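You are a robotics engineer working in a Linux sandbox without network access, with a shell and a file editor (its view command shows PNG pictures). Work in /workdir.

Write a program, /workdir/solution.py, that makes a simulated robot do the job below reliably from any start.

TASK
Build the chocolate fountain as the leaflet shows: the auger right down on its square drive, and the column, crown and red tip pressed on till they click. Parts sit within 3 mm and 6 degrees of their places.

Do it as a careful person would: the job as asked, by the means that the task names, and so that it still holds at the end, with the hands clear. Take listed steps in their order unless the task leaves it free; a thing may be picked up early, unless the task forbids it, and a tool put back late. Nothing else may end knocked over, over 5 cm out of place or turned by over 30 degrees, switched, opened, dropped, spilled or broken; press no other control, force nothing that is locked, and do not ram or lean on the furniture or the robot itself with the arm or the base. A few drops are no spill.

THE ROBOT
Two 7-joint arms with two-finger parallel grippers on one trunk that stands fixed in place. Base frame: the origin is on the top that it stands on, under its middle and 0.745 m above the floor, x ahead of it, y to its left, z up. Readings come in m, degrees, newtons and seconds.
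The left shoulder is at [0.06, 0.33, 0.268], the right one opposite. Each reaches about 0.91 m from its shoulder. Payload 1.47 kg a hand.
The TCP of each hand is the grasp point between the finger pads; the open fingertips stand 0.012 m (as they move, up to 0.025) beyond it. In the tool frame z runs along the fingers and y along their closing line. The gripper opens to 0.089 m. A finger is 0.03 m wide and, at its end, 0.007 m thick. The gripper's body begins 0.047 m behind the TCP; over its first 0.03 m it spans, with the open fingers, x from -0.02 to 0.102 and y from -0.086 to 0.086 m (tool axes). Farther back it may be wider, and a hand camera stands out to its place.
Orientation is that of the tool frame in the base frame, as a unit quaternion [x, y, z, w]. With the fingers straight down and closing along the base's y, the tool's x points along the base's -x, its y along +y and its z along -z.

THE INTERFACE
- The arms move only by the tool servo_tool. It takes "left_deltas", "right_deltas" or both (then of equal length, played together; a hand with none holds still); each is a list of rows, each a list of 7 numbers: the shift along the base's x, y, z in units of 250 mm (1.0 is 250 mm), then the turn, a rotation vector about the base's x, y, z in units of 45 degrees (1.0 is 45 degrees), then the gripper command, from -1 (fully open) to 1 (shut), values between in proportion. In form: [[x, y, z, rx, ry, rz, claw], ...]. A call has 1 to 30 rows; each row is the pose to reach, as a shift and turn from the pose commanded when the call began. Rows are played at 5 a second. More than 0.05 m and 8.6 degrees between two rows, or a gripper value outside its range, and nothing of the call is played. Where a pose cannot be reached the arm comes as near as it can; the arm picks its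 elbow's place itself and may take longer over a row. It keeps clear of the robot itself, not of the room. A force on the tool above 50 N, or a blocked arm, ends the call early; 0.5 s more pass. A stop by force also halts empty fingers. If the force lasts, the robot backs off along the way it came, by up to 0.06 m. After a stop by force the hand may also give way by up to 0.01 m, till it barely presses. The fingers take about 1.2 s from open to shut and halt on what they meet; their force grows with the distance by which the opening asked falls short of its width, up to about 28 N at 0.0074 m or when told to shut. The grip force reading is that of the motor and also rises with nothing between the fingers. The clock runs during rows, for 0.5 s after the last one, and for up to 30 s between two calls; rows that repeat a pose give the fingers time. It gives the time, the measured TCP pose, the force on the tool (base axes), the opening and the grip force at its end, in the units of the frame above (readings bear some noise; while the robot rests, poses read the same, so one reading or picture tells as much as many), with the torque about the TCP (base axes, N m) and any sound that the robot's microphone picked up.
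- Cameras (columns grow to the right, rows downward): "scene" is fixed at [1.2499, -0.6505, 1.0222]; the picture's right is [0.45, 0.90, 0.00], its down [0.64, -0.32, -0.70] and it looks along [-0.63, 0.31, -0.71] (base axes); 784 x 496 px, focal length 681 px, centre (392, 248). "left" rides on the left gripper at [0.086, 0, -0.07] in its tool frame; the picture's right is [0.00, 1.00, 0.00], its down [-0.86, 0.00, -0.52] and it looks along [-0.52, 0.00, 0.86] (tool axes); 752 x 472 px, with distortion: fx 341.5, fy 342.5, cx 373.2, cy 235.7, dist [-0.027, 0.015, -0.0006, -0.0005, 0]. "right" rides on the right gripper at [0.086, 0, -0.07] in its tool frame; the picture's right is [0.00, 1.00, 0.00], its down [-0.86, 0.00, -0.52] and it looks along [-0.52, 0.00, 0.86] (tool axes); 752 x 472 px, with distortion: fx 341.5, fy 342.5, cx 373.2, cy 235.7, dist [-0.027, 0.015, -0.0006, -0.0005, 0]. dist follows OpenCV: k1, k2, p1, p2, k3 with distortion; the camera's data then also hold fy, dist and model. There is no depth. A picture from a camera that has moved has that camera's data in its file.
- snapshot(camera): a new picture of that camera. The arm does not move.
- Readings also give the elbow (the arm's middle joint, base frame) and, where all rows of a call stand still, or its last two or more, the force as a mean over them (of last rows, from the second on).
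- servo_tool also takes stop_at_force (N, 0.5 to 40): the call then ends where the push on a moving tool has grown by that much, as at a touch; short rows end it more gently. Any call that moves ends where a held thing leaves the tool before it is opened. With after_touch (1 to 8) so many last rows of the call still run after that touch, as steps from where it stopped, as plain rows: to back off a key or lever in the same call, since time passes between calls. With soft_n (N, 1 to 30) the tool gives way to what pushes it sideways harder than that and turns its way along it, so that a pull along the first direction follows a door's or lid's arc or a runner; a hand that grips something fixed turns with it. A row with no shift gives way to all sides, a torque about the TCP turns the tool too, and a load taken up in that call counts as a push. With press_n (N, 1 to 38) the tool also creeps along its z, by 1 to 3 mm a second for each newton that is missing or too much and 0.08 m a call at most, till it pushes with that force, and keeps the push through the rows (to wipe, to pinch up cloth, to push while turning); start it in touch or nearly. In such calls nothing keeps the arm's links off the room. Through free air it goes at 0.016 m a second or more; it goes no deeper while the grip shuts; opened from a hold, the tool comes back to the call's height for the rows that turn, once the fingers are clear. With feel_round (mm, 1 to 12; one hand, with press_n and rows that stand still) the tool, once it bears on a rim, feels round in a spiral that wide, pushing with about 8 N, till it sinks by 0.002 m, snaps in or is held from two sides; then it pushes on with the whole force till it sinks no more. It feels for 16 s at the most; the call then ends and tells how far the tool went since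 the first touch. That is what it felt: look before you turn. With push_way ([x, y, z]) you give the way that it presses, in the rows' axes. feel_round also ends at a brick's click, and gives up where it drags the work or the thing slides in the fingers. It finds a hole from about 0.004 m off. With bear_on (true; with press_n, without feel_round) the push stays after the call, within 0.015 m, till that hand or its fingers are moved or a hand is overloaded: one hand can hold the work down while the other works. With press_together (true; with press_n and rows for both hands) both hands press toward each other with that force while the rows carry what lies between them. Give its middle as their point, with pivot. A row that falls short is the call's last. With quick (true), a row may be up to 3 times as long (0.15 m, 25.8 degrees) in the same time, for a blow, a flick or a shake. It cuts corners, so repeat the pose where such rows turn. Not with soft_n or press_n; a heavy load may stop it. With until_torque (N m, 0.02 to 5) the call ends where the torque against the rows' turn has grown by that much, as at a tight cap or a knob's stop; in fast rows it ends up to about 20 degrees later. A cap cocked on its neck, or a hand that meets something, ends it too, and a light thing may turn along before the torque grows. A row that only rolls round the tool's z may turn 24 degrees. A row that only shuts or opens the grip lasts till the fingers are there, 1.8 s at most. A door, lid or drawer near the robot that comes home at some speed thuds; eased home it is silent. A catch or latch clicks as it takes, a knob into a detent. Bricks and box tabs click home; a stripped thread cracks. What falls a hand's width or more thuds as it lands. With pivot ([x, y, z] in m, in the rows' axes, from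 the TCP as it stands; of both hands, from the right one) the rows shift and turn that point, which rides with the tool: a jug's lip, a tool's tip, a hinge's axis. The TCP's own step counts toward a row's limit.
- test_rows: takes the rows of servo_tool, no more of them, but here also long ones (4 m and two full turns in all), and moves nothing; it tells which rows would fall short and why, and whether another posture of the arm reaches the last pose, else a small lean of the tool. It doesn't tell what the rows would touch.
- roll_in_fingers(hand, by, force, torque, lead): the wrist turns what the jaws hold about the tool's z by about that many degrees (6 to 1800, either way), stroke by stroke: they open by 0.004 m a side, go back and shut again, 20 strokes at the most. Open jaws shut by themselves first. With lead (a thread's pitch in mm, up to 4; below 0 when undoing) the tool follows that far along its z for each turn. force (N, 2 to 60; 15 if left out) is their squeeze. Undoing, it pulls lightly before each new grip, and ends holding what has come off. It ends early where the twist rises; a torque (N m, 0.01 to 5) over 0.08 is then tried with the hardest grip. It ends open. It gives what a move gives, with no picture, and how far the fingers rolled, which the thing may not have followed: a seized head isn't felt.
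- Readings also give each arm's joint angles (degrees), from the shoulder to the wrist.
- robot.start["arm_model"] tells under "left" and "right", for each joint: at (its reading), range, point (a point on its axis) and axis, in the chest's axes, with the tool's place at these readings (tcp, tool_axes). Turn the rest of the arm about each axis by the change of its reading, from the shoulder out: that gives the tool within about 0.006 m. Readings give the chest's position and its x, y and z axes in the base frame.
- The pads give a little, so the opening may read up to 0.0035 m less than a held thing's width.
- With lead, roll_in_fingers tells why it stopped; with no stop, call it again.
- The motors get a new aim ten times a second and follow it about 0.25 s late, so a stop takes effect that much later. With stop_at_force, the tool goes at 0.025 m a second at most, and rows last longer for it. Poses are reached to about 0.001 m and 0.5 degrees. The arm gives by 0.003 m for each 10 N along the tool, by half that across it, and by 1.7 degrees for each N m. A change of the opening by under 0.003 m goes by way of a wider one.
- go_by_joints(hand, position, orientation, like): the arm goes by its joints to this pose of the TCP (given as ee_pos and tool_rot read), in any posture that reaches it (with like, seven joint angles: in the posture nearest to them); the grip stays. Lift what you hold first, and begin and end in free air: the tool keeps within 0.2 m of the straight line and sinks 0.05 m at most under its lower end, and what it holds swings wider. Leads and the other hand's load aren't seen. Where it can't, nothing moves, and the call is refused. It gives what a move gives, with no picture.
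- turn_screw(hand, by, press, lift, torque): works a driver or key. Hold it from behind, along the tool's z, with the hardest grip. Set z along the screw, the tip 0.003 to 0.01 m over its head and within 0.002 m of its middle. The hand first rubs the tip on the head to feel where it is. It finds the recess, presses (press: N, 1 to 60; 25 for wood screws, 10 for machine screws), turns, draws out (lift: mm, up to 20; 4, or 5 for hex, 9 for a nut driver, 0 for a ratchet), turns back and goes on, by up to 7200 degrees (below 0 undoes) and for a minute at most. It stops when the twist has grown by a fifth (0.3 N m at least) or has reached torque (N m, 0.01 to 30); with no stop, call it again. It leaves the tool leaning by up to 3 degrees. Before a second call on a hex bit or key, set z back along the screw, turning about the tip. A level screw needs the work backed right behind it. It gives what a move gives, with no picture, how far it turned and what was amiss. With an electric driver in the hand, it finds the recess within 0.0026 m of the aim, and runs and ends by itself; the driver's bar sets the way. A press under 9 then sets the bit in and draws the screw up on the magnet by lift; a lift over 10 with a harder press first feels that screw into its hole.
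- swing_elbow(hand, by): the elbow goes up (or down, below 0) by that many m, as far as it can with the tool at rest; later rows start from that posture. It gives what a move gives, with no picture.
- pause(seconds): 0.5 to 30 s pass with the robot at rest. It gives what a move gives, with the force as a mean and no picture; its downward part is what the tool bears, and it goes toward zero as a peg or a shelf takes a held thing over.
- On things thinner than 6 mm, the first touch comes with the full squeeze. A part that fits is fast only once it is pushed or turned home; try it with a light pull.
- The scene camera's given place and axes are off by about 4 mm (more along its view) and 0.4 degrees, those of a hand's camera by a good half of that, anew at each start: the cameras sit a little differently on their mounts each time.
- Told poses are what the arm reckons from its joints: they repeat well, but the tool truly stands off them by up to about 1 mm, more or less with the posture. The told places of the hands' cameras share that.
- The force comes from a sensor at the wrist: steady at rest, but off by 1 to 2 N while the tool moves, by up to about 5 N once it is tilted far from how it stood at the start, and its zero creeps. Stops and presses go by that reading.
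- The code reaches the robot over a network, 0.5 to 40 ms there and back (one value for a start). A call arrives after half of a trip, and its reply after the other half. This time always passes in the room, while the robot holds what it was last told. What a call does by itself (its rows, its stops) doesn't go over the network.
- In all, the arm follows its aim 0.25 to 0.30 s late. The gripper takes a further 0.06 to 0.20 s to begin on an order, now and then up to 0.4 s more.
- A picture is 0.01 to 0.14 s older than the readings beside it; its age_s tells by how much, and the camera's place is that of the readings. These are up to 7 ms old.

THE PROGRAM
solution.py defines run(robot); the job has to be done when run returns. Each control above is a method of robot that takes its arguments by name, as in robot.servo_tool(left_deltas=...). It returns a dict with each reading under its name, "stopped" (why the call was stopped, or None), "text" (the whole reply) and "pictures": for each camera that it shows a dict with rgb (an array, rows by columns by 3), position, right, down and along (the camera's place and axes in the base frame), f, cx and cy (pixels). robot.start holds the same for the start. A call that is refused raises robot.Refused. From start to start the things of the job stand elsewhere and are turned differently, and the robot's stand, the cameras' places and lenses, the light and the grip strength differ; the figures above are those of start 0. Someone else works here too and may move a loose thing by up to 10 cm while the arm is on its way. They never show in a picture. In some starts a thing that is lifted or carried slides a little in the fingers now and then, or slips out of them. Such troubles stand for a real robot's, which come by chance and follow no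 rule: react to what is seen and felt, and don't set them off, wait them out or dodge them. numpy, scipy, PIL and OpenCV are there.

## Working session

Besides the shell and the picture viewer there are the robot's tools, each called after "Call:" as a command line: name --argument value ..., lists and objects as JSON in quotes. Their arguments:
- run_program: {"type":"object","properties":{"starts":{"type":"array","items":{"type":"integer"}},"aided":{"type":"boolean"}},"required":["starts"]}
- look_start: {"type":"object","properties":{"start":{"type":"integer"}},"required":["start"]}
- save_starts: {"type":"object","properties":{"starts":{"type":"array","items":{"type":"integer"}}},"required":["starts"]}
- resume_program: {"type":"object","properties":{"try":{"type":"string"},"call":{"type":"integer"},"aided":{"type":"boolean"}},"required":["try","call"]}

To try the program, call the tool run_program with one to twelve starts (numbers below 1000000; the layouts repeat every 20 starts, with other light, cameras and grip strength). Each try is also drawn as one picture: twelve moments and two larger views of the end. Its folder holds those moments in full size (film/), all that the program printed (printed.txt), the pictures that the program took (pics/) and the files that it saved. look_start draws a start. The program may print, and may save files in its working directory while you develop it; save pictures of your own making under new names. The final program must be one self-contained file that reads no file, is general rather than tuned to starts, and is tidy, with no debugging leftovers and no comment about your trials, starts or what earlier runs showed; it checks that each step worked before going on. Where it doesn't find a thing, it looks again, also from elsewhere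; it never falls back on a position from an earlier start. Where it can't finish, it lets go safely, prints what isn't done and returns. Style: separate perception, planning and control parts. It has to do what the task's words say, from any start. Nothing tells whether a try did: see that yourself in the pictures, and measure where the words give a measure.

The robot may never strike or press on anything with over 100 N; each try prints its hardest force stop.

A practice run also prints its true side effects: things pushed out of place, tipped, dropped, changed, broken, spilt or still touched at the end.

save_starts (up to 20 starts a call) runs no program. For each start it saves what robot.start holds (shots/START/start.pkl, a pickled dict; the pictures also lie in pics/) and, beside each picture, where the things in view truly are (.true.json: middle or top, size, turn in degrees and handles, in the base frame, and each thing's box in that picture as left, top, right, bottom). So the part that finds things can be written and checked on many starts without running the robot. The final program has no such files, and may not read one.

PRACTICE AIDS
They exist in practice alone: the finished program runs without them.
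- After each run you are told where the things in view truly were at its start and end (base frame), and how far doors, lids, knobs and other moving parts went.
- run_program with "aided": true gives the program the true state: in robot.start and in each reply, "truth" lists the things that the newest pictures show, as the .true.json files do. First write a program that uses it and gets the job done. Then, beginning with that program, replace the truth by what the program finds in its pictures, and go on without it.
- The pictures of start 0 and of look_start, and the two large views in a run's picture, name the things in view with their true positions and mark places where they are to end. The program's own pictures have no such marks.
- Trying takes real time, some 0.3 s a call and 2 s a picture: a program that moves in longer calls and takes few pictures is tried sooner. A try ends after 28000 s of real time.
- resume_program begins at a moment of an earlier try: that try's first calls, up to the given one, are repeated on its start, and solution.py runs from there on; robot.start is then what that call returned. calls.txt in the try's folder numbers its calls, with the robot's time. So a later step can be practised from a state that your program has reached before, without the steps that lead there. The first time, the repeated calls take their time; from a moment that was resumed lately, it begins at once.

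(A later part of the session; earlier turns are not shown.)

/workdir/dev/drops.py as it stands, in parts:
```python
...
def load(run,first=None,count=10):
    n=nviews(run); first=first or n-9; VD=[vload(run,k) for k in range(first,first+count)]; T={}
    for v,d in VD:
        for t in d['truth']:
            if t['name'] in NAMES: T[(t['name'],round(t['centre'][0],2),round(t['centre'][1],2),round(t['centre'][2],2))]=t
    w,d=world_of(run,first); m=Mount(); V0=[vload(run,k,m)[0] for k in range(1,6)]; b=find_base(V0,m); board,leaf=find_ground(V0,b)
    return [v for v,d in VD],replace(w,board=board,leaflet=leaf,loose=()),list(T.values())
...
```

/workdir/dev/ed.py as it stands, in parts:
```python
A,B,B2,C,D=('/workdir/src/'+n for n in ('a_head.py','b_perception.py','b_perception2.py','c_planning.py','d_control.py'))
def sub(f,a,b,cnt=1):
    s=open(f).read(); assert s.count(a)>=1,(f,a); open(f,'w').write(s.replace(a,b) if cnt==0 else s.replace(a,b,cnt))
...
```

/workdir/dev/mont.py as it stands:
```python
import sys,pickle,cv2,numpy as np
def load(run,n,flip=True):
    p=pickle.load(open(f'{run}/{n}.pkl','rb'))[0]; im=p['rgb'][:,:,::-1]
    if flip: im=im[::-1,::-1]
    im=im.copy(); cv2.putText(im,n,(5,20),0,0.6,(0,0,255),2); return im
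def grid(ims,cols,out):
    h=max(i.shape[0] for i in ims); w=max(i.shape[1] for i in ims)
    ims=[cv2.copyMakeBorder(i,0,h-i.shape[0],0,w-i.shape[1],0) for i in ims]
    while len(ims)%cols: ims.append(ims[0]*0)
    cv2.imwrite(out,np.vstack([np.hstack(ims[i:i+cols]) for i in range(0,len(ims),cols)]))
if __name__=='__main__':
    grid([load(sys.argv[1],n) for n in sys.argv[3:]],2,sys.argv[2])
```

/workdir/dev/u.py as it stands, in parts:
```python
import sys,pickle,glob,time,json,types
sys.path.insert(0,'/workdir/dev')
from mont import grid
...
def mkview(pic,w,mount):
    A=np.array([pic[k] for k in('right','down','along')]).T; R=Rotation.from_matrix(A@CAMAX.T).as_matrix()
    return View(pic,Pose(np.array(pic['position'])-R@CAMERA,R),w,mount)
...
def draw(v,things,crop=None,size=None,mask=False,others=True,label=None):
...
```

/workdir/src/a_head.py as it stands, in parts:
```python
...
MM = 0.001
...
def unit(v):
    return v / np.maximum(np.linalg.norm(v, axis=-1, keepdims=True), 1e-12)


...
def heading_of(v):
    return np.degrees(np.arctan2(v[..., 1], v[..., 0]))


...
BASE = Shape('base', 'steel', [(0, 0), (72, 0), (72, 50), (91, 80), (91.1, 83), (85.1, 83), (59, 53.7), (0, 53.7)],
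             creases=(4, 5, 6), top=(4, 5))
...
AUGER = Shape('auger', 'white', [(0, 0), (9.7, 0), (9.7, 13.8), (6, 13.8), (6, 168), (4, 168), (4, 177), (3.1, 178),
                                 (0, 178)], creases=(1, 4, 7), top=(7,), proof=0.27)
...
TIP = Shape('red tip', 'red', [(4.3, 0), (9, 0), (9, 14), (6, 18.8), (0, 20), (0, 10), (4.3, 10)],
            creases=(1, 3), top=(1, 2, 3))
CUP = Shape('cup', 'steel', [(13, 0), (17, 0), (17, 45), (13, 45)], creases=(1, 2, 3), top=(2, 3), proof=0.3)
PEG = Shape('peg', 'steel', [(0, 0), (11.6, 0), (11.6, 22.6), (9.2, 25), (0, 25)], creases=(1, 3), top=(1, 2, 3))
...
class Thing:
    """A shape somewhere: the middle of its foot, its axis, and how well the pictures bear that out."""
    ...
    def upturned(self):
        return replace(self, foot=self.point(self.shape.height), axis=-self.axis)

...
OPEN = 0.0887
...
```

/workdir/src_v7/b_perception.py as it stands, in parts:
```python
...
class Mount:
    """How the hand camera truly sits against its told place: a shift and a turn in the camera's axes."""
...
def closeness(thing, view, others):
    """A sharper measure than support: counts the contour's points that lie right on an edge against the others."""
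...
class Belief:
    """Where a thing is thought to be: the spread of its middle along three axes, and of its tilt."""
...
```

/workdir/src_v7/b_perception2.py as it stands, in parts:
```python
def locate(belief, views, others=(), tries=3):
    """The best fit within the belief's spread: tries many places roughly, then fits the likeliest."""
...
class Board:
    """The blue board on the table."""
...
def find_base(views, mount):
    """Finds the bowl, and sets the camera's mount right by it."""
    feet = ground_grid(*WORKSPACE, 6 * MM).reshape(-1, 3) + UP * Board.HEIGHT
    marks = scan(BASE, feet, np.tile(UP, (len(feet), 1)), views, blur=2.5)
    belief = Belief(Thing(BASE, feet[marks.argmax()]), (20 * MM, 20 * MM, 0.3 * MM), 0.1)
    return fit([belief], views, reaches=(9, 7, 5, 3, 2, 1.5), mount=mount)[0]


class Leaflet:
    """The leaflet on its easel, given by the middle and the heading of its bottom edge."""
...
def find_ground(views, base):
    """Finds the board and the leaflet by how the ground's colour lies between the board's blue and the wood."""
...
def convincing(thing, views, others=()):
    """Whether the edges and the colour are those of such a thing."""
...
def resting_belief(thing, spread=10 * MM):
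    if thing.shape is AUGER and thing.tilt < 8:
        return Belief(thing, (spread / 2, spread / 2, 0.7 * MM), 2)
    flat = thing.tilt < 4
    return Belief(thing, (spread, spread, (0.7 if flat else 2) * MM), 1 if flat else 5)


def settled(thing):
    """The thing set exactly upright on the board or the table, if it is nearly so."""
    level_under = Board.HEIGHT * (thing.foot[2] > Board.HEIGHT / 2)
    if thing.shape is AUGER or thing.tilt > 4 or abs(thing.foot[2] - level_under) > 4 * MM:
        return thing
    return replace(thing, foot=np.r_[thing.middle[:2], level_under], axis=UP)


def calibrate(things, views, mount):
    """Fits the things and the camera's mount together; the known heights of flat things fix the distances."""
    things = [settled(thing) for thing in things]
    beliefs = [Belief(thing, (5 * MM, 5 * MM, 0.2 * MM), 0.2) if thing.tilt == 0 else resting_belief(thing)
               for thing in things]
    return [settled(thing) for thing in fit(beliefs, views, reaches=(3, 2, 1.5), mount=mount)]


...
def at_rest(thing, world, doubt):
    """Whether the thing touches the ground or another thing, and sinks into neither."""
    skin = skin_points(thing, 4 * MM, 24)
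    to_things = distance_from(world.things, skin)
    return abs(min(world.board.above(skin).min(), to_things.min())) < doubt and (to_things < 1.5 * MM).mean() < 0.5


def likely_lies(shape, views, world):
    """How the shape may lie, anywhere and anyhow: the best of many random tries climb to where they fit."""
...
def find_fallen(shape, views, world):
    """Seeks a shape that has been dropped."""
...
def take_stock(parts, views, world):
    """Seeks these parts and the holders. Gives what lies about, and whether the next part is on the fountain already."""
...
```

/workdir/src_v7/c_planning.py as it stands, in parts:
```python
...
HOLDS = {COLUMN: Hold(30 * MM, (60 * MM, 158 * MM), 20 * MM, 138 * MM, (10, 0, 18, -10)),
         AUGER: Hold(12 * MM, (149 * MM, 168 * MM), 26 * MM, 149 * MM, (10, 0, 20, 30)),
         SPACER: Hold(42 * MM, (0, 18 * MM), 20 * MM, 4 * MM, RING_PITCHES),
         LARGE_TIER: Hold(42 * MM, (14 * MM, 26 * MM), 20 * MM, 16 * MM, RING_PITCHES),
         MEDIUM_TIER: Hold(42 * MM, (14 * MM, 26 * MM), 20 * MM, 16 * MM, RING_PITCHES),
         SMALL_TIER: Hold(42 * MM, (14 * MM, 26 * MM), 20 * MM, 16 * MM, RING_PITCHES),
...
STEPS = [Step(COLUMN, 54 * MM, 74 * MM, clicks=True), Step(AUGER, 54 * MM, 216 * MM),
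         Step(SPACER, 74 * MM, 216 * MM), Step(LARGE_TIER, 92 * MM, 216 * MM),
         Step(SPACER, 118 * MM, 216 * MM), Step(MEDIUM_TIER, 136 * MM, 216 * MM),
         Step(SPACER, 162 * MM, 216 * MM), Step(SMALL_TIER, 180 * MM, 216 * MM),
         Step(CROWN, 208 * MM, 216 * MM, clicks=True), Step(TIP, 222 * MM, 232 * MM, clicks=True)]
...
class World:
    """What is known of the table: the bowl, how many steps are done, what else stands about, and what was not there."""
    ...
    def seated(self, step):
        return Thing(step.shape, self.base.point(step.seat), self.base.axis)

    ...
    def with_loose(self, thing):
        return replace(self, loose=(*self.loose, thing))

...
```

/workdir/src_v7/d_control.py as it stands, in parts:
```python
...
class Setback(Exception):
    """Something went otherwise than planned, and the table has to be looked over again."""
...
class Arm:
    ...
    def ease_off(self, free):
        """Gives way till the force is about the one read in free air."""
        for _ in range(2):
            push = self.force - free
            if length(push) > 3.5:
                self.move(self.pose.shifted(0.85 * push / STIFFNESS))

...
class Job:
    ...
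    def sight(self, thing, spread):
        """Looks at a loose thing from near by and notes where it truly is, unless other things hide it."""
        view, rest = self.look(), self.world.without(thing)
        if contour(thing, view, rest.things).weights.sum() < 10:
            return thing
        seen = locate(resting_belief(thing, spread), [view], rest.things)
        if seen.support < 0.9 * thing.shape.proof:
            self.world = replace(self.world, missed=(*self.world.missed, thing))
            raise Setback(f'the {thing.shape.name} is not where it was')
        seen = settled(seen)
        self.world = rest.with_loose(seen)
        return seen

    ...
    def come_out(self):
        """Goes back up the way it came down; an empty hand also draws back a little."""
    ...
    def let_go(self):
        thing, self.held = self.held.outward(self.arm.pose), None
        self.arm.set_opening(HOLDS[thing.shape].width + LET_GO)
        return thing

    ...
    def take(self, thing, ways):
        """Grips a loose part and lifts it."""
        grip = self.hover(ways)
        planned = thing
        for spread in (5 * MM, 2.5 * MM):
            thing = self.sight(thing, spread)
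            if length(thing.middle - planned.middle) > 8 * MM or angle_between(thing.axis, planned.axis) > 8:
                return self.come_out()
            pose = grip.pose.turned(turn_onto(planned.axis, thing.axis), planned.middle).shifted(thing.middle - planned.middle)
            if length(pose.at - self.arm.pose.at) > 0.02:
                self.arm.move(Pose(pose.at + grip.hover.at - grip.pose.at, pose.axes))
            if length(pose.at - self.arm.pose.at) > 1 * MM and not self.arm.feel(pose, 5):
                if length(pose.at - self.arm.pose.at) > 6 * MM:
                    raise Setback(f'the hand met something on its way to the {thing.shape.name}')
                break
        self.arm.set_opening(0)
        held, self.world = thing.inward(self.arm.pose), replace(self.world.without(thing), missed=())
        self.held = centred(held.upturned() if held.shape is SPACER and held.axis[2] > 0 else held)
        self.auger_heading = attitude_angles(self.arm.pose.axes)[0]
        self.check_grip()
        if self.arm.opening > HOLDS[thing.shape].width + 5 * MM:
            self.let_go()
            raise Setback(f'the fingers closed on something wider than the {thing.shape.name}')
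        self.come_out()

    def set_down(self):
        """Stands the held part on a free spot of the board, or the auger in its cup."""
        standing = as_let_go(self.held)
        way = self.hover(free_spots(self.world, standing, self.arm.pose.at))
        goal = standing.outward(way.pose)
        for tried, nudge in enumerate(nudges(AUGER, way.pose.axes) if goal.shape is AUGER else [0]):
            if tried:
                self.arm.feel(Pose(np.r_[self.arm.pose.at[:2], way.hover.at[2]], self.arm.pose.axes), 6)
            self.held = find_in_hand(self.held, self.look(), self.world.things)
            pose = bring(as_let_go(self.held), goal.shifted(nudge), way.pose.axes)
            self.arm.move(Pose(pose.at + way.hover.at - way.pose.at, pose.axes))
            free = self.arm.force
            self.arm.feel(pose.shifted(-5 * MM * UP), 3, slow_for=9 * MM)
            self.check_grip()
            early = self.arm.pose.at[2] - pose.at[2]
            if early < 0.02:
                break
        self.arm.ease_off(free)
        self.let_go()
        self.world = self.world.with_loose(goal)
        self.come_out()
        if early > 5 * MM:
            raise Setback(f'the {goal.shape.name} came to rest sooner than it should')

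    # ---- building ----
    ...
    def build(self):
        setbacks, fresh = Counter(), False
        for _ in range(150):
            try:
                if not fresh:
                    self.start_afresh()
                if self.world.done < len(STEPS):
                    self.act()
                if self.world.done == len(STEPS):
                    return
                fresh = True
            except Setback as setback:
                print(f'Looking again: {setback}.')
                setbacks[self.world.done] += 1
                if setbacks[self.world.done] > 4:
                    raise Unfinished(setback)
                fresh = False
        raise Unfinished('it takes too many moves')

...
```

View /workdir/tmp/m1.png

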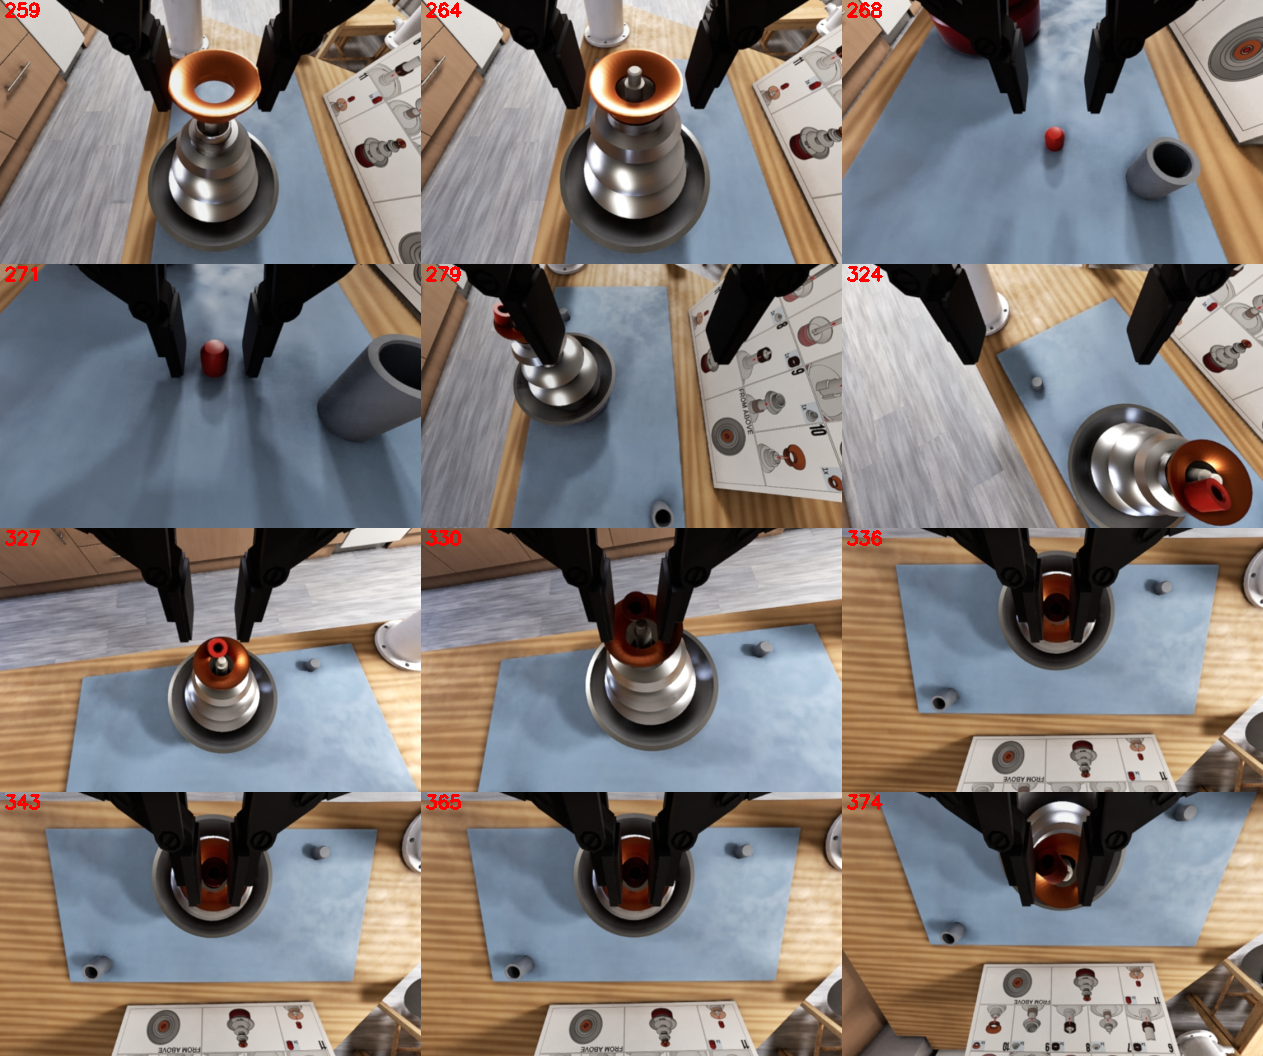

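View /workdir/tmp/m2.png

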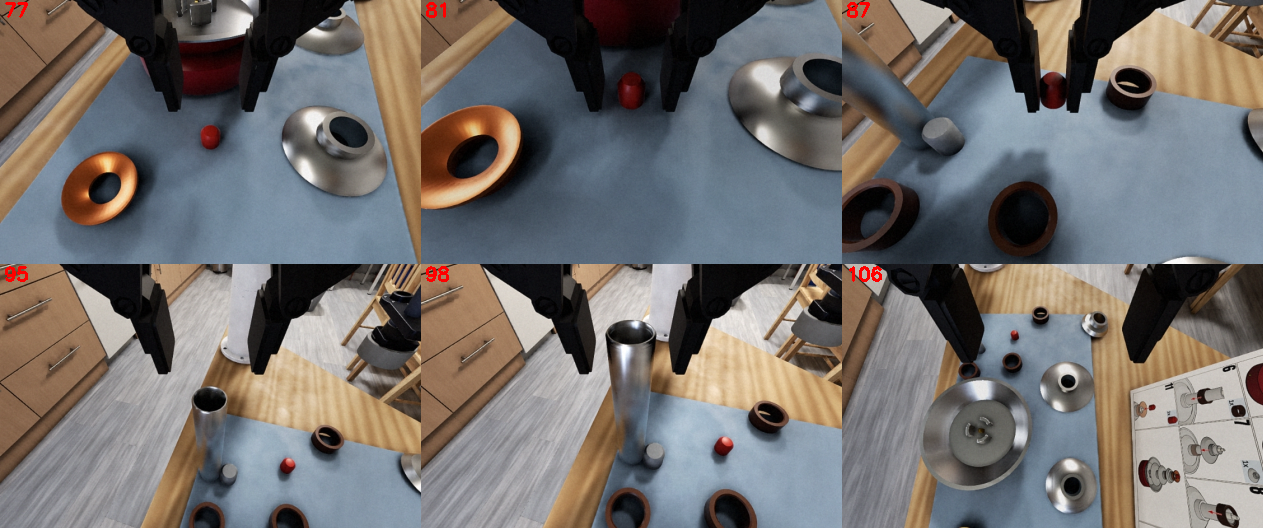

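```bash
cd /workdir; for d in runs/0*; do f=$d/log.txt; [ -f $f ] || continue; if grep -q "FORCED DROP\|not in the fingers" $f; then echo "$(basename $d): $(grep -h "FORCED DROP\|not in the fingers" $f | sed -E 's/.*FORCED DROP ([a-z ]+) near.*/F:\1/; s/.*SETBACK the (.*) is not in.*/\1/' | tr '\n' ',' | cut -c1-90) | $(grep -h ' fallen ' $f | sed -E 's/.* fallen //; s/@\[[^]]*\]//; s/err\[[^]]*\]//' | awk '{$1="";print}' | tr '\n' ';' | cut -c1-110) | $(grep -h 'built\|Not fin' $d/printed.txt | cut -c1-50)"; fi; done | tail -90
```

```text
011_start48: column, |  | Not finished: no column is to be seen within reach
013_start1000: F:auger,auger,F:column,column,F:red tip,red tip,F:crown,crown,F:spacer,spacer,F:spacer,spa |  | The fountain is built.
013_start1001: column,    raise Setback(f'the {shape.name} is not in the fingers'),<run_path>.Setback: th |  | 
013_start1002: F:red tip,red tip,F:crown,crown,F:spacer,spacer,F:small tier,small tier,F:medium tier,medi |  | The fountain is built.
013_start1003: F:red tip,red tip,F:crown,crown,F:spacer,spacer,F:small tier,small tier,F:medium tier,medi |  | The fountain is built.
013_start46: medium tier, |  | The fountain is built.
013_start49: medium tier,small tier, |  | Not finished: the small tier is not in the fingers
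013_start57: spacer, |  | The fountain is built.
015_start2001: F:column,column, |  | Not finished: TEST OVER. Still to be put on: auger
015_start2004: F:column,column, |  | Not finished: TEST OVER. Still to be put on: auger
015_start2025: F:auger,auger, |  auger t83.7 s0.55 tt90; auger t95.8 s0.56 tt90; auger t91.7 s0.56 tt90; auger t91.5 s0.61 tt90; | Not finished: the auger is not where it was. Still
015_start2030: F:auger,auger, |  | Not finished: TEST OVER. Still to be put on: space
015_start2052: F:spacer,spacer, |  | Not finished: TEST OVER. Still to be put on: large
015_start2076: F:large tier,large tier, |  | Not finished: TEST OVER. Still to be put on: space
015_start2118: F:medium tier,medium tier, |  | Not finished: TEST OVER. Still to be put on: space
015_start2159: F:small tier,small tier, |  | Not finished: TEST OVER. Still to be put on: crown
015_start2170: small tier,crown,F:crown,crown, |  | Not finished: TEST OVER. Still to be put on: red t
015_start2181: F:red tip,red tip, |  | The fountain is built.
015_start97: column,large tier, |  | Not finished: the hand met something on its way to
016_start117: auger,crown, |  auger t89.6 s0.56 tt90; | The fountain is built.
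016_start2002: F:column,column, |  | Not finished: TEST OVER. Still to be put on: auger
016_start2005: F:column,column, |  column t97.6 s0.62 tt100; | Not finished: TEST OVER. Still to be put on: auger
016_start2008: F:column,column, |  column t94.6 s0.68 tt86; | Not finished: TEST OVER. Still to be put on: auger
016_start2013: F:column,column, |  column t26.1 s0.68 tt26; | Not finished: TEST OVER. Still to be put on: auger
016_start2016: F:column,column, |  | Not finished: TEST OVER. Still to be put on: auger
016_start2023: F:auger,auger,auger,auger, |  auger t94.3 s0.48 tt0; auger t95.2 s0.47 tt0; auger t0.3 s0.42 tt0; | Not finished: TEST OVER. Still to be put on: space
016_start2025: spacer,F:auger,auger,auger, |  None; tier medium tier t0.2 s0.45 tt0; auger t93.0 s0.31 tt98; tier medium tier t0.3 s0.47 tt0; None; tier me | Not finished: the auger is not in the fingers. Sti
016_start2036: F:auger,auger, |  | Not finished: the auger is not where it was. Still
017_start2021: F:auger,auger,auger, |  auger t89.8 s0.59 tt90; auger t90.0 s0.59 tt90; | Not finished: TEST OVER. Still to be put on: space
017_start2023: F:auger,auger, |  auger t167.2 s0.26 tt0; auger t90.0 s0.30 tt90; None; auger t96.3 s0.33 tt90; crown t31.5 s0.46 tt0; | Not finished: TEST OVER. Still to be put on: space
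017_start2025: F:auger,auger, |  auger t90.1 s0.55 tt90; | Not finished: TEST OVER. Still to be put on: space
017_start2028: F:auger,auger, |  auger t46.2 s0.41 tt46; | Not finished: TEST OVER. Still to be put on: space
017_start2030: F:auger,auger, |  | Not finished: TEST OVER. Still to be put on: space
017_start2036: F:auger,auger, |  auger t0.4 s0.35 tt0; | Not finished: TEST OVER. Still to be put on: space
018_start210: column, |  | The fountain is built.
018_start211: spacer, |  | The fountain is built.
019_start217: auger,spacer, |  auger t90.3 s0.52; | The fountain is built.
019_start218: auger,crown, |  | The fountain is built.
020_start2043: F:spacer,spacer, |  | Not finished: TEST OVER. Still to be put on: large
020_start2050: F:spacer,spacer, |  spacer t162.1 s0.70; | Not finished: TEST OVER. Still to be put on: large
020_start2056: F:spacer,spacer, |  | Not finished: TEST OVER. Still to be put on: large
020_start2061: F:large tier,large tier, |  | Not finished: TEST OVER. Still to be put on: space
020_start2064: F:large tier,large tier, |  spacer t178.6 s0.73; tier large tier t6.4 s0.66; | Not finished: TEST OVER. Still to be put on: space
020_start2068: F:large tier,large tier, |  | Not finished: TEST OVER. Still to be put on: space
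020_start2073: F:large tier,large tier, |  | Not finished: TEST OVER. Still to be put on: space
020_start2079: F:large tier,large tier, |  | Not finished: TEST OVER. Still to be put on: space
020_start2089: F:spacer,spacer, |  | Not finished: TEST OVER. Still to be put on: mediu
020_start2102: F:medium tier,medium tier, |  | Not finished: TEST OVER. Still to be put on: space
020_start2106: medium tier,F:medium tier,medium tier, |  | Not finished: TEST OVER. Still to be put on: space
020_start2115: F:medium tier,medium tier, |  | Not finished: TEST OVER. Still to be put on: space
```

```bash
cd /workdir; for r in 011_start48 013_start1001 015_start97 018_start210; do echo == $r; grep -n "SETBACK the column is not in" -B7 -A0 runs/$r/log.txt | head -9 | cut -c1-250; done; grep -h "left the tool" runs/0*/log.txt | cut -c1-260 | head -30
```

```text
== 011_start48
93- 86.5 #54 move<line_up<put_on [ 487.  -262.1  262.7] [59.7 32.7  0.7] F [ 0.4 -0.1 -0.7] w29.6 q   foot[ 487.4 -257.2   92.2]  
94- 86.5 #54 SETBACK the column does not go on
95- 87.5 #55 move<come_out [ 487.4 -261.6  274.7] [59.7 32.7  0.7] F [ 0.1  0.2 -0.7] w29.6 q   foot[ 487.8 -256.7  104.2]  
96- 92.2 #56 travel<survey [ 570.3 -130.   313.4] [179.5 -11.5   0.1] F [-0.1  0.5 -1. ] w29.6 q [20, 4, 3, 100, -5, 64, 25]  foot[ 685.9 -131.4  188. ]  
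97- 92.2 #57 LOOK 15 survey
98- 94.9 #58 travel<survey [ 651.5 -284.3  306.3] [124.   -9.2   0.2] F [ 0.2 -0.9 -0.5] w0.0 q [13, 20, -7, 79, -5, 76, 63]  foot[ 712.6 -376.4  176.4] stopped in row 11 (right hand): the held thing left the tool; the comm HEARD thud
99- 96.4 #59 set_opening<check_grip<travel [ 651.1 -280.1  307.5] [124.4  -9.2  -0. ] F [-0.3  0.1 -0.2] w41.6 q [13, 19, -7, 79, -5, 76, 63]   
100: 96.4 #59 SETBACK the column is not in the fingers
== 013_start1001
50- 82.2 #29 feel<take [ 370.9 -378.7  164.4] [-119.8    9.8    0. ] F [-0.5  0.   0. ] w50.1 q    
51- 82.2 #30 LOOK 10 sight<take
52- 82.2 #30    locate sight<take column@[ 371.  -379.2   -0.2] t0.3 s0.64 err[ 0.7  0.5 -0.2] tt0 moved [ 0.4  0.5 -0.2] 0.3deg
53- 83.8 #31 set_opening<take [ 370.9 -378.7  164.4] [-119.8    9.8    0. ] F [-0.3  0.1  0. ] w29.7 q    
54- 85.4 #32 move<come_out<take [ 370.2 -379.1  224.8] [-119.8    9.8    0. ] F [ 0.1 -0.2 -1.1] w29.7 q   foot[ 369.8 -379.8   60.4]  
55- 88.3 #33 travel<hover<put_on [ 591.6 -252.5  272.4] [-120.1    9.8    0.3] F [-0.2  0.2 -0.1] w22.8 q [-19, 21, 39, 86, -19, 84, -38]  foot[ 591.9 -253.7  108. ]  
56- 89.9 #34 set_opening<check_grip<travel [ 591.6 -252.6  272.1] [-120.1    9.8    0.3] F [-0.2  0.2 -0.2] w39.9 q [-19, 21, 39, 86, -19, 84, -38]   
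57: 89.9 #34 SETBACK the column is not in the fingers
== 015_start97
35- 53.2 #19 feel<take [ 429.5 -282.3  174.6] [105.1  10.   -0.2] F [ 0.5  0.1 -0.3] w49.9 q    
36- 53.2 #20 LOOK 7 sight<take
37- 53.2 #20    locate sight<take column@[ 428.4 -280.     8.8] t0.7 s0.69 err[-1.4  0.1 -1.2] tt0 moved [ 0.1 -0.2 -1.2] 0.7deg
38- 54.7 #21 set_opening<take [ 429.5 -282.4  174.7] [104.8   9.9   0.1] F [0.2 0.2 0. ] w30.1 q    
39- 56.5 #22 move<come_out<take [ 429.6 -281.8  235.1] [104.7   9.8   0. ] F [ 0.5  0.2 -0.4] w0.0 q   foot[ 429.1 -280.5   70.4] stopped in row 5 (right hand): the held thing left the tool; the comma 
40- 58.0 #23 move<come_out<take [ 429.5 -281.8  235. ] [104.7   9.8   0. ] F [ 0.2  0.2 -0.5] w0.0 q   foot[ 429.  -280.5   70.3]  
41- 59.4 #24 set_opening<check_grip<come_out [ 429.5 -281.8  235. ] [104.7   9.8   0. ] F [ 0.1  0.2 -0.3] w40.0 q    
42: 59.4 #24 SETBACK the column is not in the fingers
== 018_start210
43- 55.0 #27 move<take [ 226.3 -275.1  235.4] [-179.9    9.9    0.3] F [ 0.3 -0.3 -0.6] w50.0 q    
44- 58.2 #28 feel<take [ 226.1 -275.   174.5] [179.7  10.   -0.3] F [ 0.2 -0.3 -0.3] w50.0 q    
45- 58.2 #29 LOOK 7 sight<take
46- 58.2 #29    locate sight<take column@[ 225.4 -275.     9.2] t0.8 s0.69 moved [-0.6 -0.3 -0.8] 0.8deg
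47- 59.8 #30 set_opening<take [ 226.2 -274.9  174.6] [179.7  10.   -0.3] F [ 0.3 -0.2 -0.2] w30.0 q    
48- 61.4 #31 move<come_out<take [ 226.6 -274.9  234.8] [179.7  10.   -0.3] F [ 0.  -0.2 -0.6] w0.0 q   foot[ 224.8 -274.    70.2]  
49- 62.8 #32 set_opening<check_grip<come_out [ 226.7 -274.9  234.7] [179.7  10.   -0.3] F [ 0.  -0.4 -0.5] w40.0 q    
50: 62.8 #32 SETBACK the column is not in the fingers
 94.9 #58 travel<survey [ 651.5 -284.3  306.3] [124.   -9.2   0.2] F [ 0.2 -0.9 -0.5] w0.0 q [13, 20, -7, 79, -5, 76, 63]  foot[ 712.6 -376.4  176.4] stopped in row 11 (right hand): the held thing left the tool; the comm HEARD thud
504.6 #246 travel<hover<put_on [ 637.5 -156.   270.1] [-37.1  42.5   1.4] F [ 0.8 -0.8  3. ] w0.0 q [-119, -13, 143, 107, -40, 46, -92]  foot[ 644.3 -160.   226.4] stopped in row 8 (right hand): the held thing left the tool; the comma 
648.4 #317 travel<hover<put_on [ 480.4 -168.7  301.3] [109.   37.1   2.6] F [ 0.4 -1.6  0.2] w0.0 q [-122, -2, 124, 108, 36, 87, 65]  foot[ 477.8 -166.5  257.2] stopped in row 12 (right hand): the held thing left the tool; the comm HEARD thud
333.8 #193 move<come_out<take [ 644.5 -261.7   97.1] [150.1   0.1  -0.3] F [-0.1  0.  -0.2] w0.0 q   foot[ 643.9 -261.2   69.2] stopped in row 4 (right hand): the held thing left the tool; the comma 
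 56.5 #22 move<come_out<take [ 429.6 -281.8  235.1] [104.7   9.8   0. ] F [ 0.5  0.2 -0.4] w0.0 q   foot[ 429.1 -280.5   70.4] stopped in row 5 (right hand): the held thing left the tool; the comma 
238.9 #121 move<come_out<take [472.6 -98.8 113.3] [-15.   41.7  -0.5] F [-0.1 -0.3 -1. ] w0.0 q   foot[ 479.7 -101.    69.7] stopped in row 5 (right hand): the held thing left the tool; the comma 
113.6 #55 follow<travel<hover [ 479.8 -208.4  418.9] [91.5 30.1  0.2] F [-0.9  1.   0.2] w0.0 q [-95, -39, 60, 96, 62, 117, 65]  foot[ 479.1 -202.5  240.4] stopped in row 21 (right hand): the held thing left the tool; the comm HEARD thud
 70.3 #29 follow<travel<hover [ 857.5 -163.8  294.7] [-140.6  -50.4    0.1] F [0.5 0.  0.3] w0.0 q [25, 49, -34, 58, 71, 47, -65]  foot[ 865.7 -157.1  263.8] stopped in row 3 (right hand): the held thing left the tool; the comma HEARD thud
129.2 #64 follow<travel<hover [ 483.5 -194.5  309.7] [-40.8  41.5  -0.1] F [-0.1  0.8  0.2] w0.0 q [28, -16, 5, 129, -44, 62, -84]  foot[ 488.8 -199.1  278.2] stopped in row 12 (right hand): the held thing left the tool; the comm HEARD thud
101.2 #53 follow<travel<hover [ 360.4 -151.1  418.1] [-58.9  31.   -0.1] F [ 0.1 -0.7 -0.3] w0.0 q [-4, -28, 40, 110, -13, 92, -89]  foot[ 365.  -159.3  239.4] stopped in row 12 (right hand): the held thing left the tool; the comm HEARD thud
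281.7 #135 follow<travel<hover [ 481.7 -253.7  311.1] [-107.3   37.3    4.1] F [-0.5  0.5 -1.6] w0.0 q [42, 5, -16, 100, -28, 97, -46]  foot[ 482.5 -257.5  279.9] stopped in row 14 (right hand): the held thing left the tool; the comm HEARD thud
 86.6 #51 move<come_out<take [764.1 -92.  248.9] [44.5 31.5  0.1] F [-0.1 -0.1  0.3] w0.0 q   foot[771.4 -84.3  71.2] stopped in row 4 (right hand): the held thing left the tool; the comma 
357.7 #213 move<come_out<take [ 696.1 -305.9   97.1] [-164.9   -0.1    0.4] F [ 0.3 -0.1 -0.1] w0.0 q   foot[ 696.6 -305.9   69. ] stopped in row 4 (right hand): the held thing left the tool; the comma 
```

```bash
cd /workdir; cat runs/021_start304/pics/327_right.json; cat > dev/pic.py <<'E'
from u import *
def pview(run,n,w,mount):
    j=json.load(open(f'/workdir/runs/{run}/pics/{n:03d}_right.json'))
    j['rgb']=cv2.imread(f'/workdir/runs/{run}/pics/{n:03d}_right.png')[...,::-1]
    return mkview(j,w,mount)
E
cat > tmp/t304.py <<'E'
import sys; sys.path.insert(0,'/workdir/dev')
from pic import *
run='021_start304'; m=Mount()
V0=[pview(run,n,OPEN,m) for n in (4,10,12,16,18)]
base=find_base(V0,m); board,leaf=find_ground(V0,base); W=World(board,leaf,settled(base))
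found,_=take_stock([s.shape for s in STEPS],V0,W); base,*found=calibrate([W.base,*found],V0,m)
W=replace(W,base=base,done=9,fixed=tuple(t for t in found if t.shape not in HOLDS))
V=[pview(run,n,OPEN,m) for n in (279,283,285,288,290,295,299,303,319,324)]
pickle.dump((W.base.foot,m.error,[(t.shape.name,t.foot) for t in W.fixed],(board.centre,heading_of(board.axes[0]),board.half*2),(leaf.front,heading_of(leaf.axes[0]))),open('/workdir/tmp/w304.pkl','wb'))
for vs in (V[:5],V):
    for t,mk in likely_lies(TIP,vs,W): print(t.middle*1e3,t.axis,'tilt %.0f s %.2f m %.2f'%(t.tilt,t.support,mk),at_rest(t,W,5*MM),convincing(t,vs,W.things))
    t=find_fallen(TIP,vs,W); print('->',t and (t.middle*1e3,t.axis,t.support))
E
OMP_NUM_THREADS=1 python3 tmp/t304.py
```

```text
{"position": [0.498, -0.1845, 0.4085], "right": [0.9922, -0.1147, 0.0486], "down": [-0.1245, -0.9187, 0.375], "along": [0.0016, -0.3781, -0.9258], "f": 341.5, "cx": 373.2, "cy": 235.7, "fy": 342.5, "dist": [-0.027, 0.015, -0.0006, -0.0005, 0], "model": "radial", "age_s": 0.016}[ 493.04 -268.37  241.97] [ 0.12 -0.68 -0.72] tilt 136 s 0.45 m 0.31 True True
[ 492.98 -267.47  241.47] [-0.1   0.52  0.85] tilt 32 s 0.44 m 0.35 True True
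[ 492.58 -266.01  244.56] [-0.11  0.44  0.89] tilt 27 s 0.52 m 0.31 True True
[ 492.77 -266.48  242.92] [ 0.01 -0.48 -0.87] tilt 151 s 0.42 m 0.22 True True
[ 487.36 -270.6   244.1 ] [ 0.13 -0.51 -0.85] tilt 148 s 0.41 m 0.22 True True
[ 489.27 -268.88  241.67] [-0.08  0.49  0.87] tilt 30 s 0.35 m 0.28 True False
[ 490.94 -236.08  230.36] [-0.65 -0.67  0.35] tilt 70 s 0.38 m 0.22 False False
[ 490.51 -237.68  231.08] [ 0.53  0.74 -0.41] tilt 114 s 0.35 m 0.19 False False
[ 497.06 -265.1   241.64] [0.18 0.56 0.81] tilt 36 s 0.40 m 0.31 True False
[ 499.13 -265.1   240.97] [-0.14 -0.53 -0.84] tilt 147 s 0.29 m 0.10 True False
[ 489.93 -240.25  233.8 ] [-0.1   0.26  0.96] tilt 16 s 0.39 m 0.22 True False
[ 490.23 -241.79  232.06] [ 0.09 -0.41 -0.91] tilt 155 s 0.37 m 0.21 True False
-> (array([ 492.58, -266.01,  244.56]), array([-0.11,  0.44,  0.89]), np.float64(0.5236813383639681))
[ 493.25 -268.63  240.52] [ 0.1  -0.49 -0.87] tilt 150 s 0.60 m 0.46 True True
[ 493.43 -267.85  240.73] [-0.05  0.54  0.84] tilt 33 s 0.47 m 0.34 True True
[ 492.49 -267.03  244.64] [-0.18  0.31  0.93] tilt 21 s 0.52 m 0.40 True True
[ 493.18 -267.17  243.3 ] [ 0.19 -0.46 -0.87] tilt 150 s 0.35 m 0.26 True False
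[ 493.68 -266.15  242.41] [0.03 0.65 0.76] tilt 40 s 0.49 m 0.37 True True
[ 493.48 -267.09  241.44] [-0.12 -0.69 -0.72] tilt 136 s 0.39 m 0.30 True False
[ 494.03 -267.95  239.31] [-0.38 -0.92 -0.09] tilt 95 s 0.36 m 0.30 True False
[ 493.67 -268.48  240.44] [0.2  0.91 0.37] tilt 68 s 0.23 m 0.15 True False
[ 492.3  -267.65  244.7 ] [-0.23  0.18  0.96] tilt 17 s 0.48 m 0.37 True True
[ 491.57 -268.5   245.48] [ 0.25 -0.21 -0.94] tilt 161 s 0.20 m 0.08 True False
[ 492.39 -266.06  242.23] [-0.45  0.8  -0.39] tilt 113 s 0.31 m 0.23 True False
[ 492.63 -266.47  242.05] [ 0.48 -0.75  0.45] tilt 63 s 0.25 m 0.24 True False
-> (array([ 493.25, -268.63,  240.52]), array([ 0.1 , -0.49, -0.87]), np.float64(0.601751098349431))
```

```bash
cd /workdir; grep -l "press_from_above" runs/01[3-9]*/log.txt runs/02*/log.txt | tr '\n' ' '; cat > tmp/t304b.py <<'E'
import sys; sys.path.insert(0,'/workdir/dev')
from pic import *
run='021_start304'; m=Mount()
bf,m.error,fx,b,l=pickle.load(open('/workdir/tmp/w304.pkl','rb'))
W=World(Board(b[0][:2],b[1],b[2]),Leaflet(l[0][:2],l[1]),Thing(BASE,bf),9,(),tuple(Thing(SH[a],f) for a,f in fx))
V=[pview(run,n,OPEN,m) for n in (279,283,285,288,290,295,299,303,319,324)]
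if __name__=='__main__':
  for vs in V[:5],V:
    s=locate(Belief(W.seated(STEPS[9]), (1 * MM, 1 * MM, 3 * MM), 0.5), vs, W.things); print('seat',s.support,s.foot)
  ax=unit(np.array([-0.18,0.31,0.93])); up=Thing(TIP,np.array([492.49,-267.03,244.64])*MM-ax*0.01,ax)
  ax=unit(np.array([0.1,-0.49,-0.87])); dn=Thing(TIP,np.array([493.25,-268.63,240.52])*MM-ax*0.01,ax)
  ims=[]
  for n,w in ((327,.032),(330,.032)):
    v=pview(run,n,w,m)
    for t in (up,up.upturned(),dn):
        s=locate(resting_belief(t,5*MM),[v],W.things); print(n,s.middle*1e3,s.axis,s.support,closeness(s,v,W.things))
        ims.append(draw(v,[s],crop=s,size=300))
  grid(ims,3,'/workdir/tmp/m1.png')
E
OMP_NUM_THREADS=1 python3 tmp/t304b.py
```

```text
runs/019_start219/log.txt seat 0.3031478987451166 [ 0.49 -0.26  0.23]
seat 0.20248211301739408 [ 0.49 -0.26  0.23]
327 [ 493.47 -265.62  242.96] [-0.17  0.48  0.86] 0.6609541000934492 8.542073494369083
327 [ 494.49 -265.71  243.18] [ 0.08 -0.45 -0.89] 0.7461466491965395 14.651816124045014
327 [ 494.14 -267.45  241.71] [ 0.06 -0.55 -0.84] 0.7463069556877904 13.64156975337711
330 [ 494.03 -265.93  243.54] [-0.11  0.46  0.88] 0.43266657886766563 8.160028862680207
330 [ 494.59 -267.61  239.84] [ 0.1  -0.48 -0.87] 0.5304971659736231 10.153848006798405
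330 [ 494.59 -267.23  240.48] [ 0.1  -0.5  -0.86] 0.5365393459490222 9.338048322182514
```

View /workdir/tmp/m1.png

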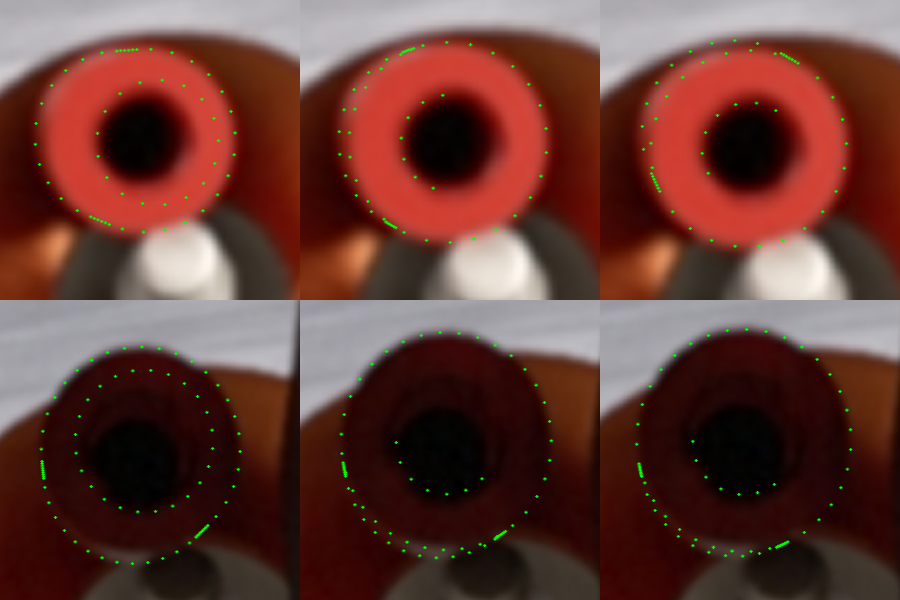

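```bash
cd /workdir; cat dev/ed.py; grep -n "press_from_above" -B14 -A8 runs/019_start219/log.txt | cut -c1-200 | head -50
```

```text
A,B,B2,C,D=('/workdir/src/'+n for n in ('a_head.py','b_perception.py','b_perception2.py','c_planning.py','d_control.py'))
def sub(f,a,b,cnt=1):
    s=open(f).read(); assert s.count(a)>=1,(f,a); open(f,'w').write(s.replace(a,b) if cnt==0 else s.replace(a,b,cnt))
def between(f,a,b,new):
    s=open(f).read(); i=s.index(a); j=s.index(b,i+1) if b else len(s); open(f,'w').write(s[:i]+new+s[j:])
300-364.1 #204    locate find_fountain<find_fountain<line_up small tier@[ 590.4 -255.8  189.3] t0.0 s0.48 moved [ 0.1  0.4 -0.7] 0.0deg
301-364.1 #204    fountain base@[ 590.4 -255.8    9.1] t0.0 s0.74 s0.48
302-365.5 #205 move<line_up<put_on [ 589.2 -255.5  272. ] [164.9 -14.8  -0.3] F [0.1 0.1 0. ] w55.6 q   foot[ 590.6 -256.3  240.3]  
303-367.5 #206 feel<lower<go_home [ 589.4 -255.7  254.8] [165.  -14.7  -0.3] F [-0.4 -0.6  2.2] w55.6 q   foot[ 590.8 -256.5  223.1]  
304-370.1 #207 feel<press<go_home [ 588.9 -255.3  248.9] [165.  -14.7  -0.2] F [-1.8 -0.6  1.2] w55.6 q   foot[ 590.2 -256.2  217.2] stopped in row 10 (right hand): the force on the tool changed by as
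305-372.1 #208 feel<press<go_home [ 590.  -255.3  248.2] [165.1 -15.2  -0.4] F [-5.1 -1.2  9.7] w55.6 q   foot[ 591.7 -256.2  216.6]  
306-373.0 #209 move<ease_off<go_home [ 589.1 -255.3  247.7] [165.  -15.   -0.2] F [-2.4 -0.4  3.9] w55.6 q   foot[ 590.6 -256.2  216.1]  
307-374.0 #210 move<ease_off<go_home [ 588.3 -255.4  247.8] [165.  -14.9  -0.2] F [0.2 0.2 2.3] w55.6 q   foot[ 589.8 -256.3  216.2]  
308-375.5 #211 set_opening<let_go<put_on [ 588.2 -255.4  246.5] [165.  -14.9  -0.2] F [0.1 0.2 0.2] w66.4 q    
309-375.5 #212 LOOK 43 put_on
310-375.5 #212    locate find_on_fountain<find_on_fountain<put_on crown@[ 588.2 -256.9  216.3] t0.0 s0.80 moved [-2.1 -1.1 -1.7] 0.0deg
311-375.5 #212    on fountain crown True
312-377.0 #213 move<come_out<put_on [ 588.  -256.   287.7] [165.  -14.9  -0.2] F [ 0.  -0.2  0.1] w66.4 q    
313-379.4 #214 follow<travel<hover [ 591.  -255.8  288.6] [164.9   0.3  -0.3] F [0.  0.  0.3] w44.4 q [9, 11, -1, 92, 0, 75, 22]   
314:379.4 #214 HOVER feel_top<press_from_above<secure k 7 merit 2.00 slack 21.6
315:380.2 #215 set_opening<feel_top<press_from_above [ 590.9 -255.6  288.7] [164.9   0.3  -0.3] F [-0.1  0.1  0. ] w44.4 q    
316:383.8 #216 feel<feel_top<press_from_above [ 590.5 -255.4  260. ] [165.1  -0.3  -0.2] F [-0.5  0.3  0.8] w44.4 q   stopped in row 16 (right hand): the force on the tool changed by as mu HEARD snap
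317:385.9 #217 feel<press<press_from_above [ 590.8 -255.3  260.1] [165.1  -0.3  -0.2] F [-0.7  0.   0.7] w44.4 q   stopped in row 8 (right hand): the force on the tool changed by as muc 
318:388.2 #218 feel<press<press_from_above [ 590.7 -255.3  260.1] [164.9  -0.5  -0.1] F [-0.3  0.8  1. ] w44.4 q   stopped in row 8 (right hand): the force on the tool changed by as muc 
319:389.4 #219 move<come_out<press_from_above [ 590.3 -255.6  288.5] [164.9  -0.2   0.1] F [-0.2  0.1 -0.2] w44.0 q    
320-391.5 #220 follow<travel<hover [ 650.  -215.5  289.6] [-179.9   -0.1    0. ] F [0.2 0.1 0.3] w37.6 q [10, 25, 1, 72, 0, 81, 11]   
321-393.5 #221 follow<travel<hover [ 674.2 -199.4  213.4] [-174.2    0.     0.2] F [ 0.  -0.1 -0.3] w37.6 q [10, 32, 2, 74, -1, 72, 7]   
322-394.6 #222 follow<travel<hover [ 711.3 -175.3  103.6] [-164.8   -0.4   -0.2] F [0.7 0.4 0.2] w37.6 q [10, 47, 3, 68, -2, 63, 0]   
323-395.5 #223 follow<travel<hover [ 708.7 -176.9  100. ] [-164.8   -0.    -0.2] F [ 0.   0.1 -0.2] w37.6 q [10, 46, 3, 69, -2, 63, 0]   
324-395.5 #223 HOVER take k 0 merit 1.50 slack 0.5
325-395.5 #224 LOOK 44 sight<take
326-395.5 #224    locate sight<take red tip@[ 709.9 -175.8    9.7] t0.2 s0.71 moved [-0.2 -0.2 -0.3] 0.2deg
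327-397.4 #225 move<take [ 709.8 -175.2  100.5] [-165.3    0.3    0.2] F [0. 0. 0.] w37.6 q    
```

```bash
cd /workdir; python3 - <<'E'
import sys; sys.path.insert(0,'dev')
from ed import *
sub(A,"creases=(1, 3), top=(1, 2, 3))\nCUP","creases=(0, 1, 3), top=(1, 2, 3))\nCUP")
sub(B2,'''def calibrate(things, views, mount):''','''def find_near(thing, spread, view, others):
    """Where a loose part lies, given about where. A tip that has fallen may turn out to lie the other way round."""
    ways_up = [thing, thing.upturned()] if thing.shape is TIP and thing.tilt > 4 else [thing]
    found = [locate(resting_belief(way_up, spread), [view], others) for way_up in ways_up]
    return found[-1] if found[-1].support > found[0].support + 0.05 else found[0]


def calibrate(things, views, mount):''')
sub(D,"seen = locate(resting_belief(thing, spread), [view], rest.things)","seen = find_near(thing, spread, view, rest.things)")
sub(D,'''        self.arm.ease_off(free)
        self.let_go()
        self.world = self.world.with_loose(goal)
        self.come_out()
        if early > 5 * MM:
            raise Setback(f'the {goal.shape.name} came to rest sooner than it should')
''','''        self.arm.ease_off(free)
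        lean = self.let_go().tilt
        self.world = self.world.with_loose(goal)
        self.come_out()
        if early > 5 * MM or (lean > goal.shape.topples_at / 2 and goal.shape is not AUGER):
            raise Setback(f'the {goal.shape.name} may not stand as it should')
''')
sub(D,'''        self.come_out()
        self.secure(clicked)

    def secure''','''        self.come_out()
        if step.shape is TIP and not clicked:
            raise Setback('the red tip did not click')
        self.secure(clicked)

    def secure''')
sub(D,"setbacks[self.world.done] > 4","setbacks[self.world.done] > 6")
E
OMP_NUM_THREADS=1 python3 tmp/t304b.py; OMP_NUM_THREADS=1 python3 tmp/t304.py | grep -- '->\|tilt 1[3-6]\|tilt [23]'
```

```text
seat 0.3031478987451166 [ 0.49 -0.26  0.23]
seat 0.20248211301739408 [ 0.49 -0.26  0.23]
327 [ 493.47 -265.62  242.96] [-0.17  0.48  0.86] 0.6609541000934492 8.542073494369083
327 [ 494.49 -265.89  242.98] [ 0.09 -0.45 -0.89] 0.78315314547925 17.04164309152697
327 [ 494.33 -266.93  241.14] [ 0.08 -0.48 -0.87] 0.7696698544878371 16.372025030749658
330 [ 494.03 -265.93  243.54] [-0.11  0.46  0.88] 0.43266657886766563 8.160028862680207
330 [ 494.56 -267.47  240.02] [ 0.1  -0.48 -0.87] 0.45452544603674455 8.099308547806686
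330 [ 494.65 -266.97  240.95] [ 0.11 -0.51 -0.85] 0.46830395858218005 6.944631877341463
[ 492.69 -265.97  244.14] [-0.09  0.48  0.87] tilt 30 s 0.51 m 0.37 True True
[ 492.78 -266.73  242.65] [ 0.   -0.52 -0.85] tilt 148 s 0.47 m 0.25 True True
[ 491.99 -266.68  243.76] [-0.26  0.37  0.89] tilt 27 s 0.48 m 0.36 True True
[ 492.61 -267.28  243.29] [ 0.27 -0.53 -0.81] tilt 144 s 0.35 m 0.24 True False
[ 492.31 -268.28  242.42] [-0.02 -0.64 -0.77] tilt 140 s 0.47 m 0.31 True True
[ 490.99 -268.98  241.76] [0.04 0.58 0.81] tilt 36 s 0.36 m 0.30 True False
[ 490.07 -240.14  231.14] [ 0.07 -0.41 -0.91] tilt 156 s 0.39 m 0.22 True False
[ 493.17 -268.37  240.2 ] [ 0.1  -0.51 -0.85] tilt 149 s 0.53 m 0.40 True True
[ 493.16 -268.51  240.01] [-0.11  0.45  0.89] tilt 27 s 0.31 m 0.22 True False
-> (array([ 493.17, -268.37,  240.2 ]), array([ 0.1 , -0.51, -0.85]), np.float64(0.5251136263800378))
[ 493.27 -268.61  240.46] [ 0.1  -0.49 -0.87] tilt 150 s 0.59 m 0.49 True True
[ 493.2  -268.99  239.89] [-0.11  0.49  0.86] tilt 30 s 0.40 m 0.29 True False
[ 492.67 -266.8   243.94] [-0.17  0.33  0.93] tilt 22 s 0.52 m 0.43 True True
[ 493.01 -267.12  242.81] [ 0.12 -0.47 -0.88] tilt 151 s 0.38 m 0.29 True False
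[ 493.98 -266.53  241.74] [-0.15 -0.61 -0.78] tilt 141 s 0.35 m 0.24 True False
[ 491.81 -268.37  244.65] [-0.33  0.07  0.94] tilt 20 s 0.38 m 0.28 True False
[ 492.04 -268.75  243.87] [ 0.24 -0.22 -0.95] tilt 161 s 0.30 m 0.21 True False
-> (array([ 493.27, -268.61,  240.46]), array([ 0.1 , -0.49, -0.87]), np.float64(0.5947941171617521))
```

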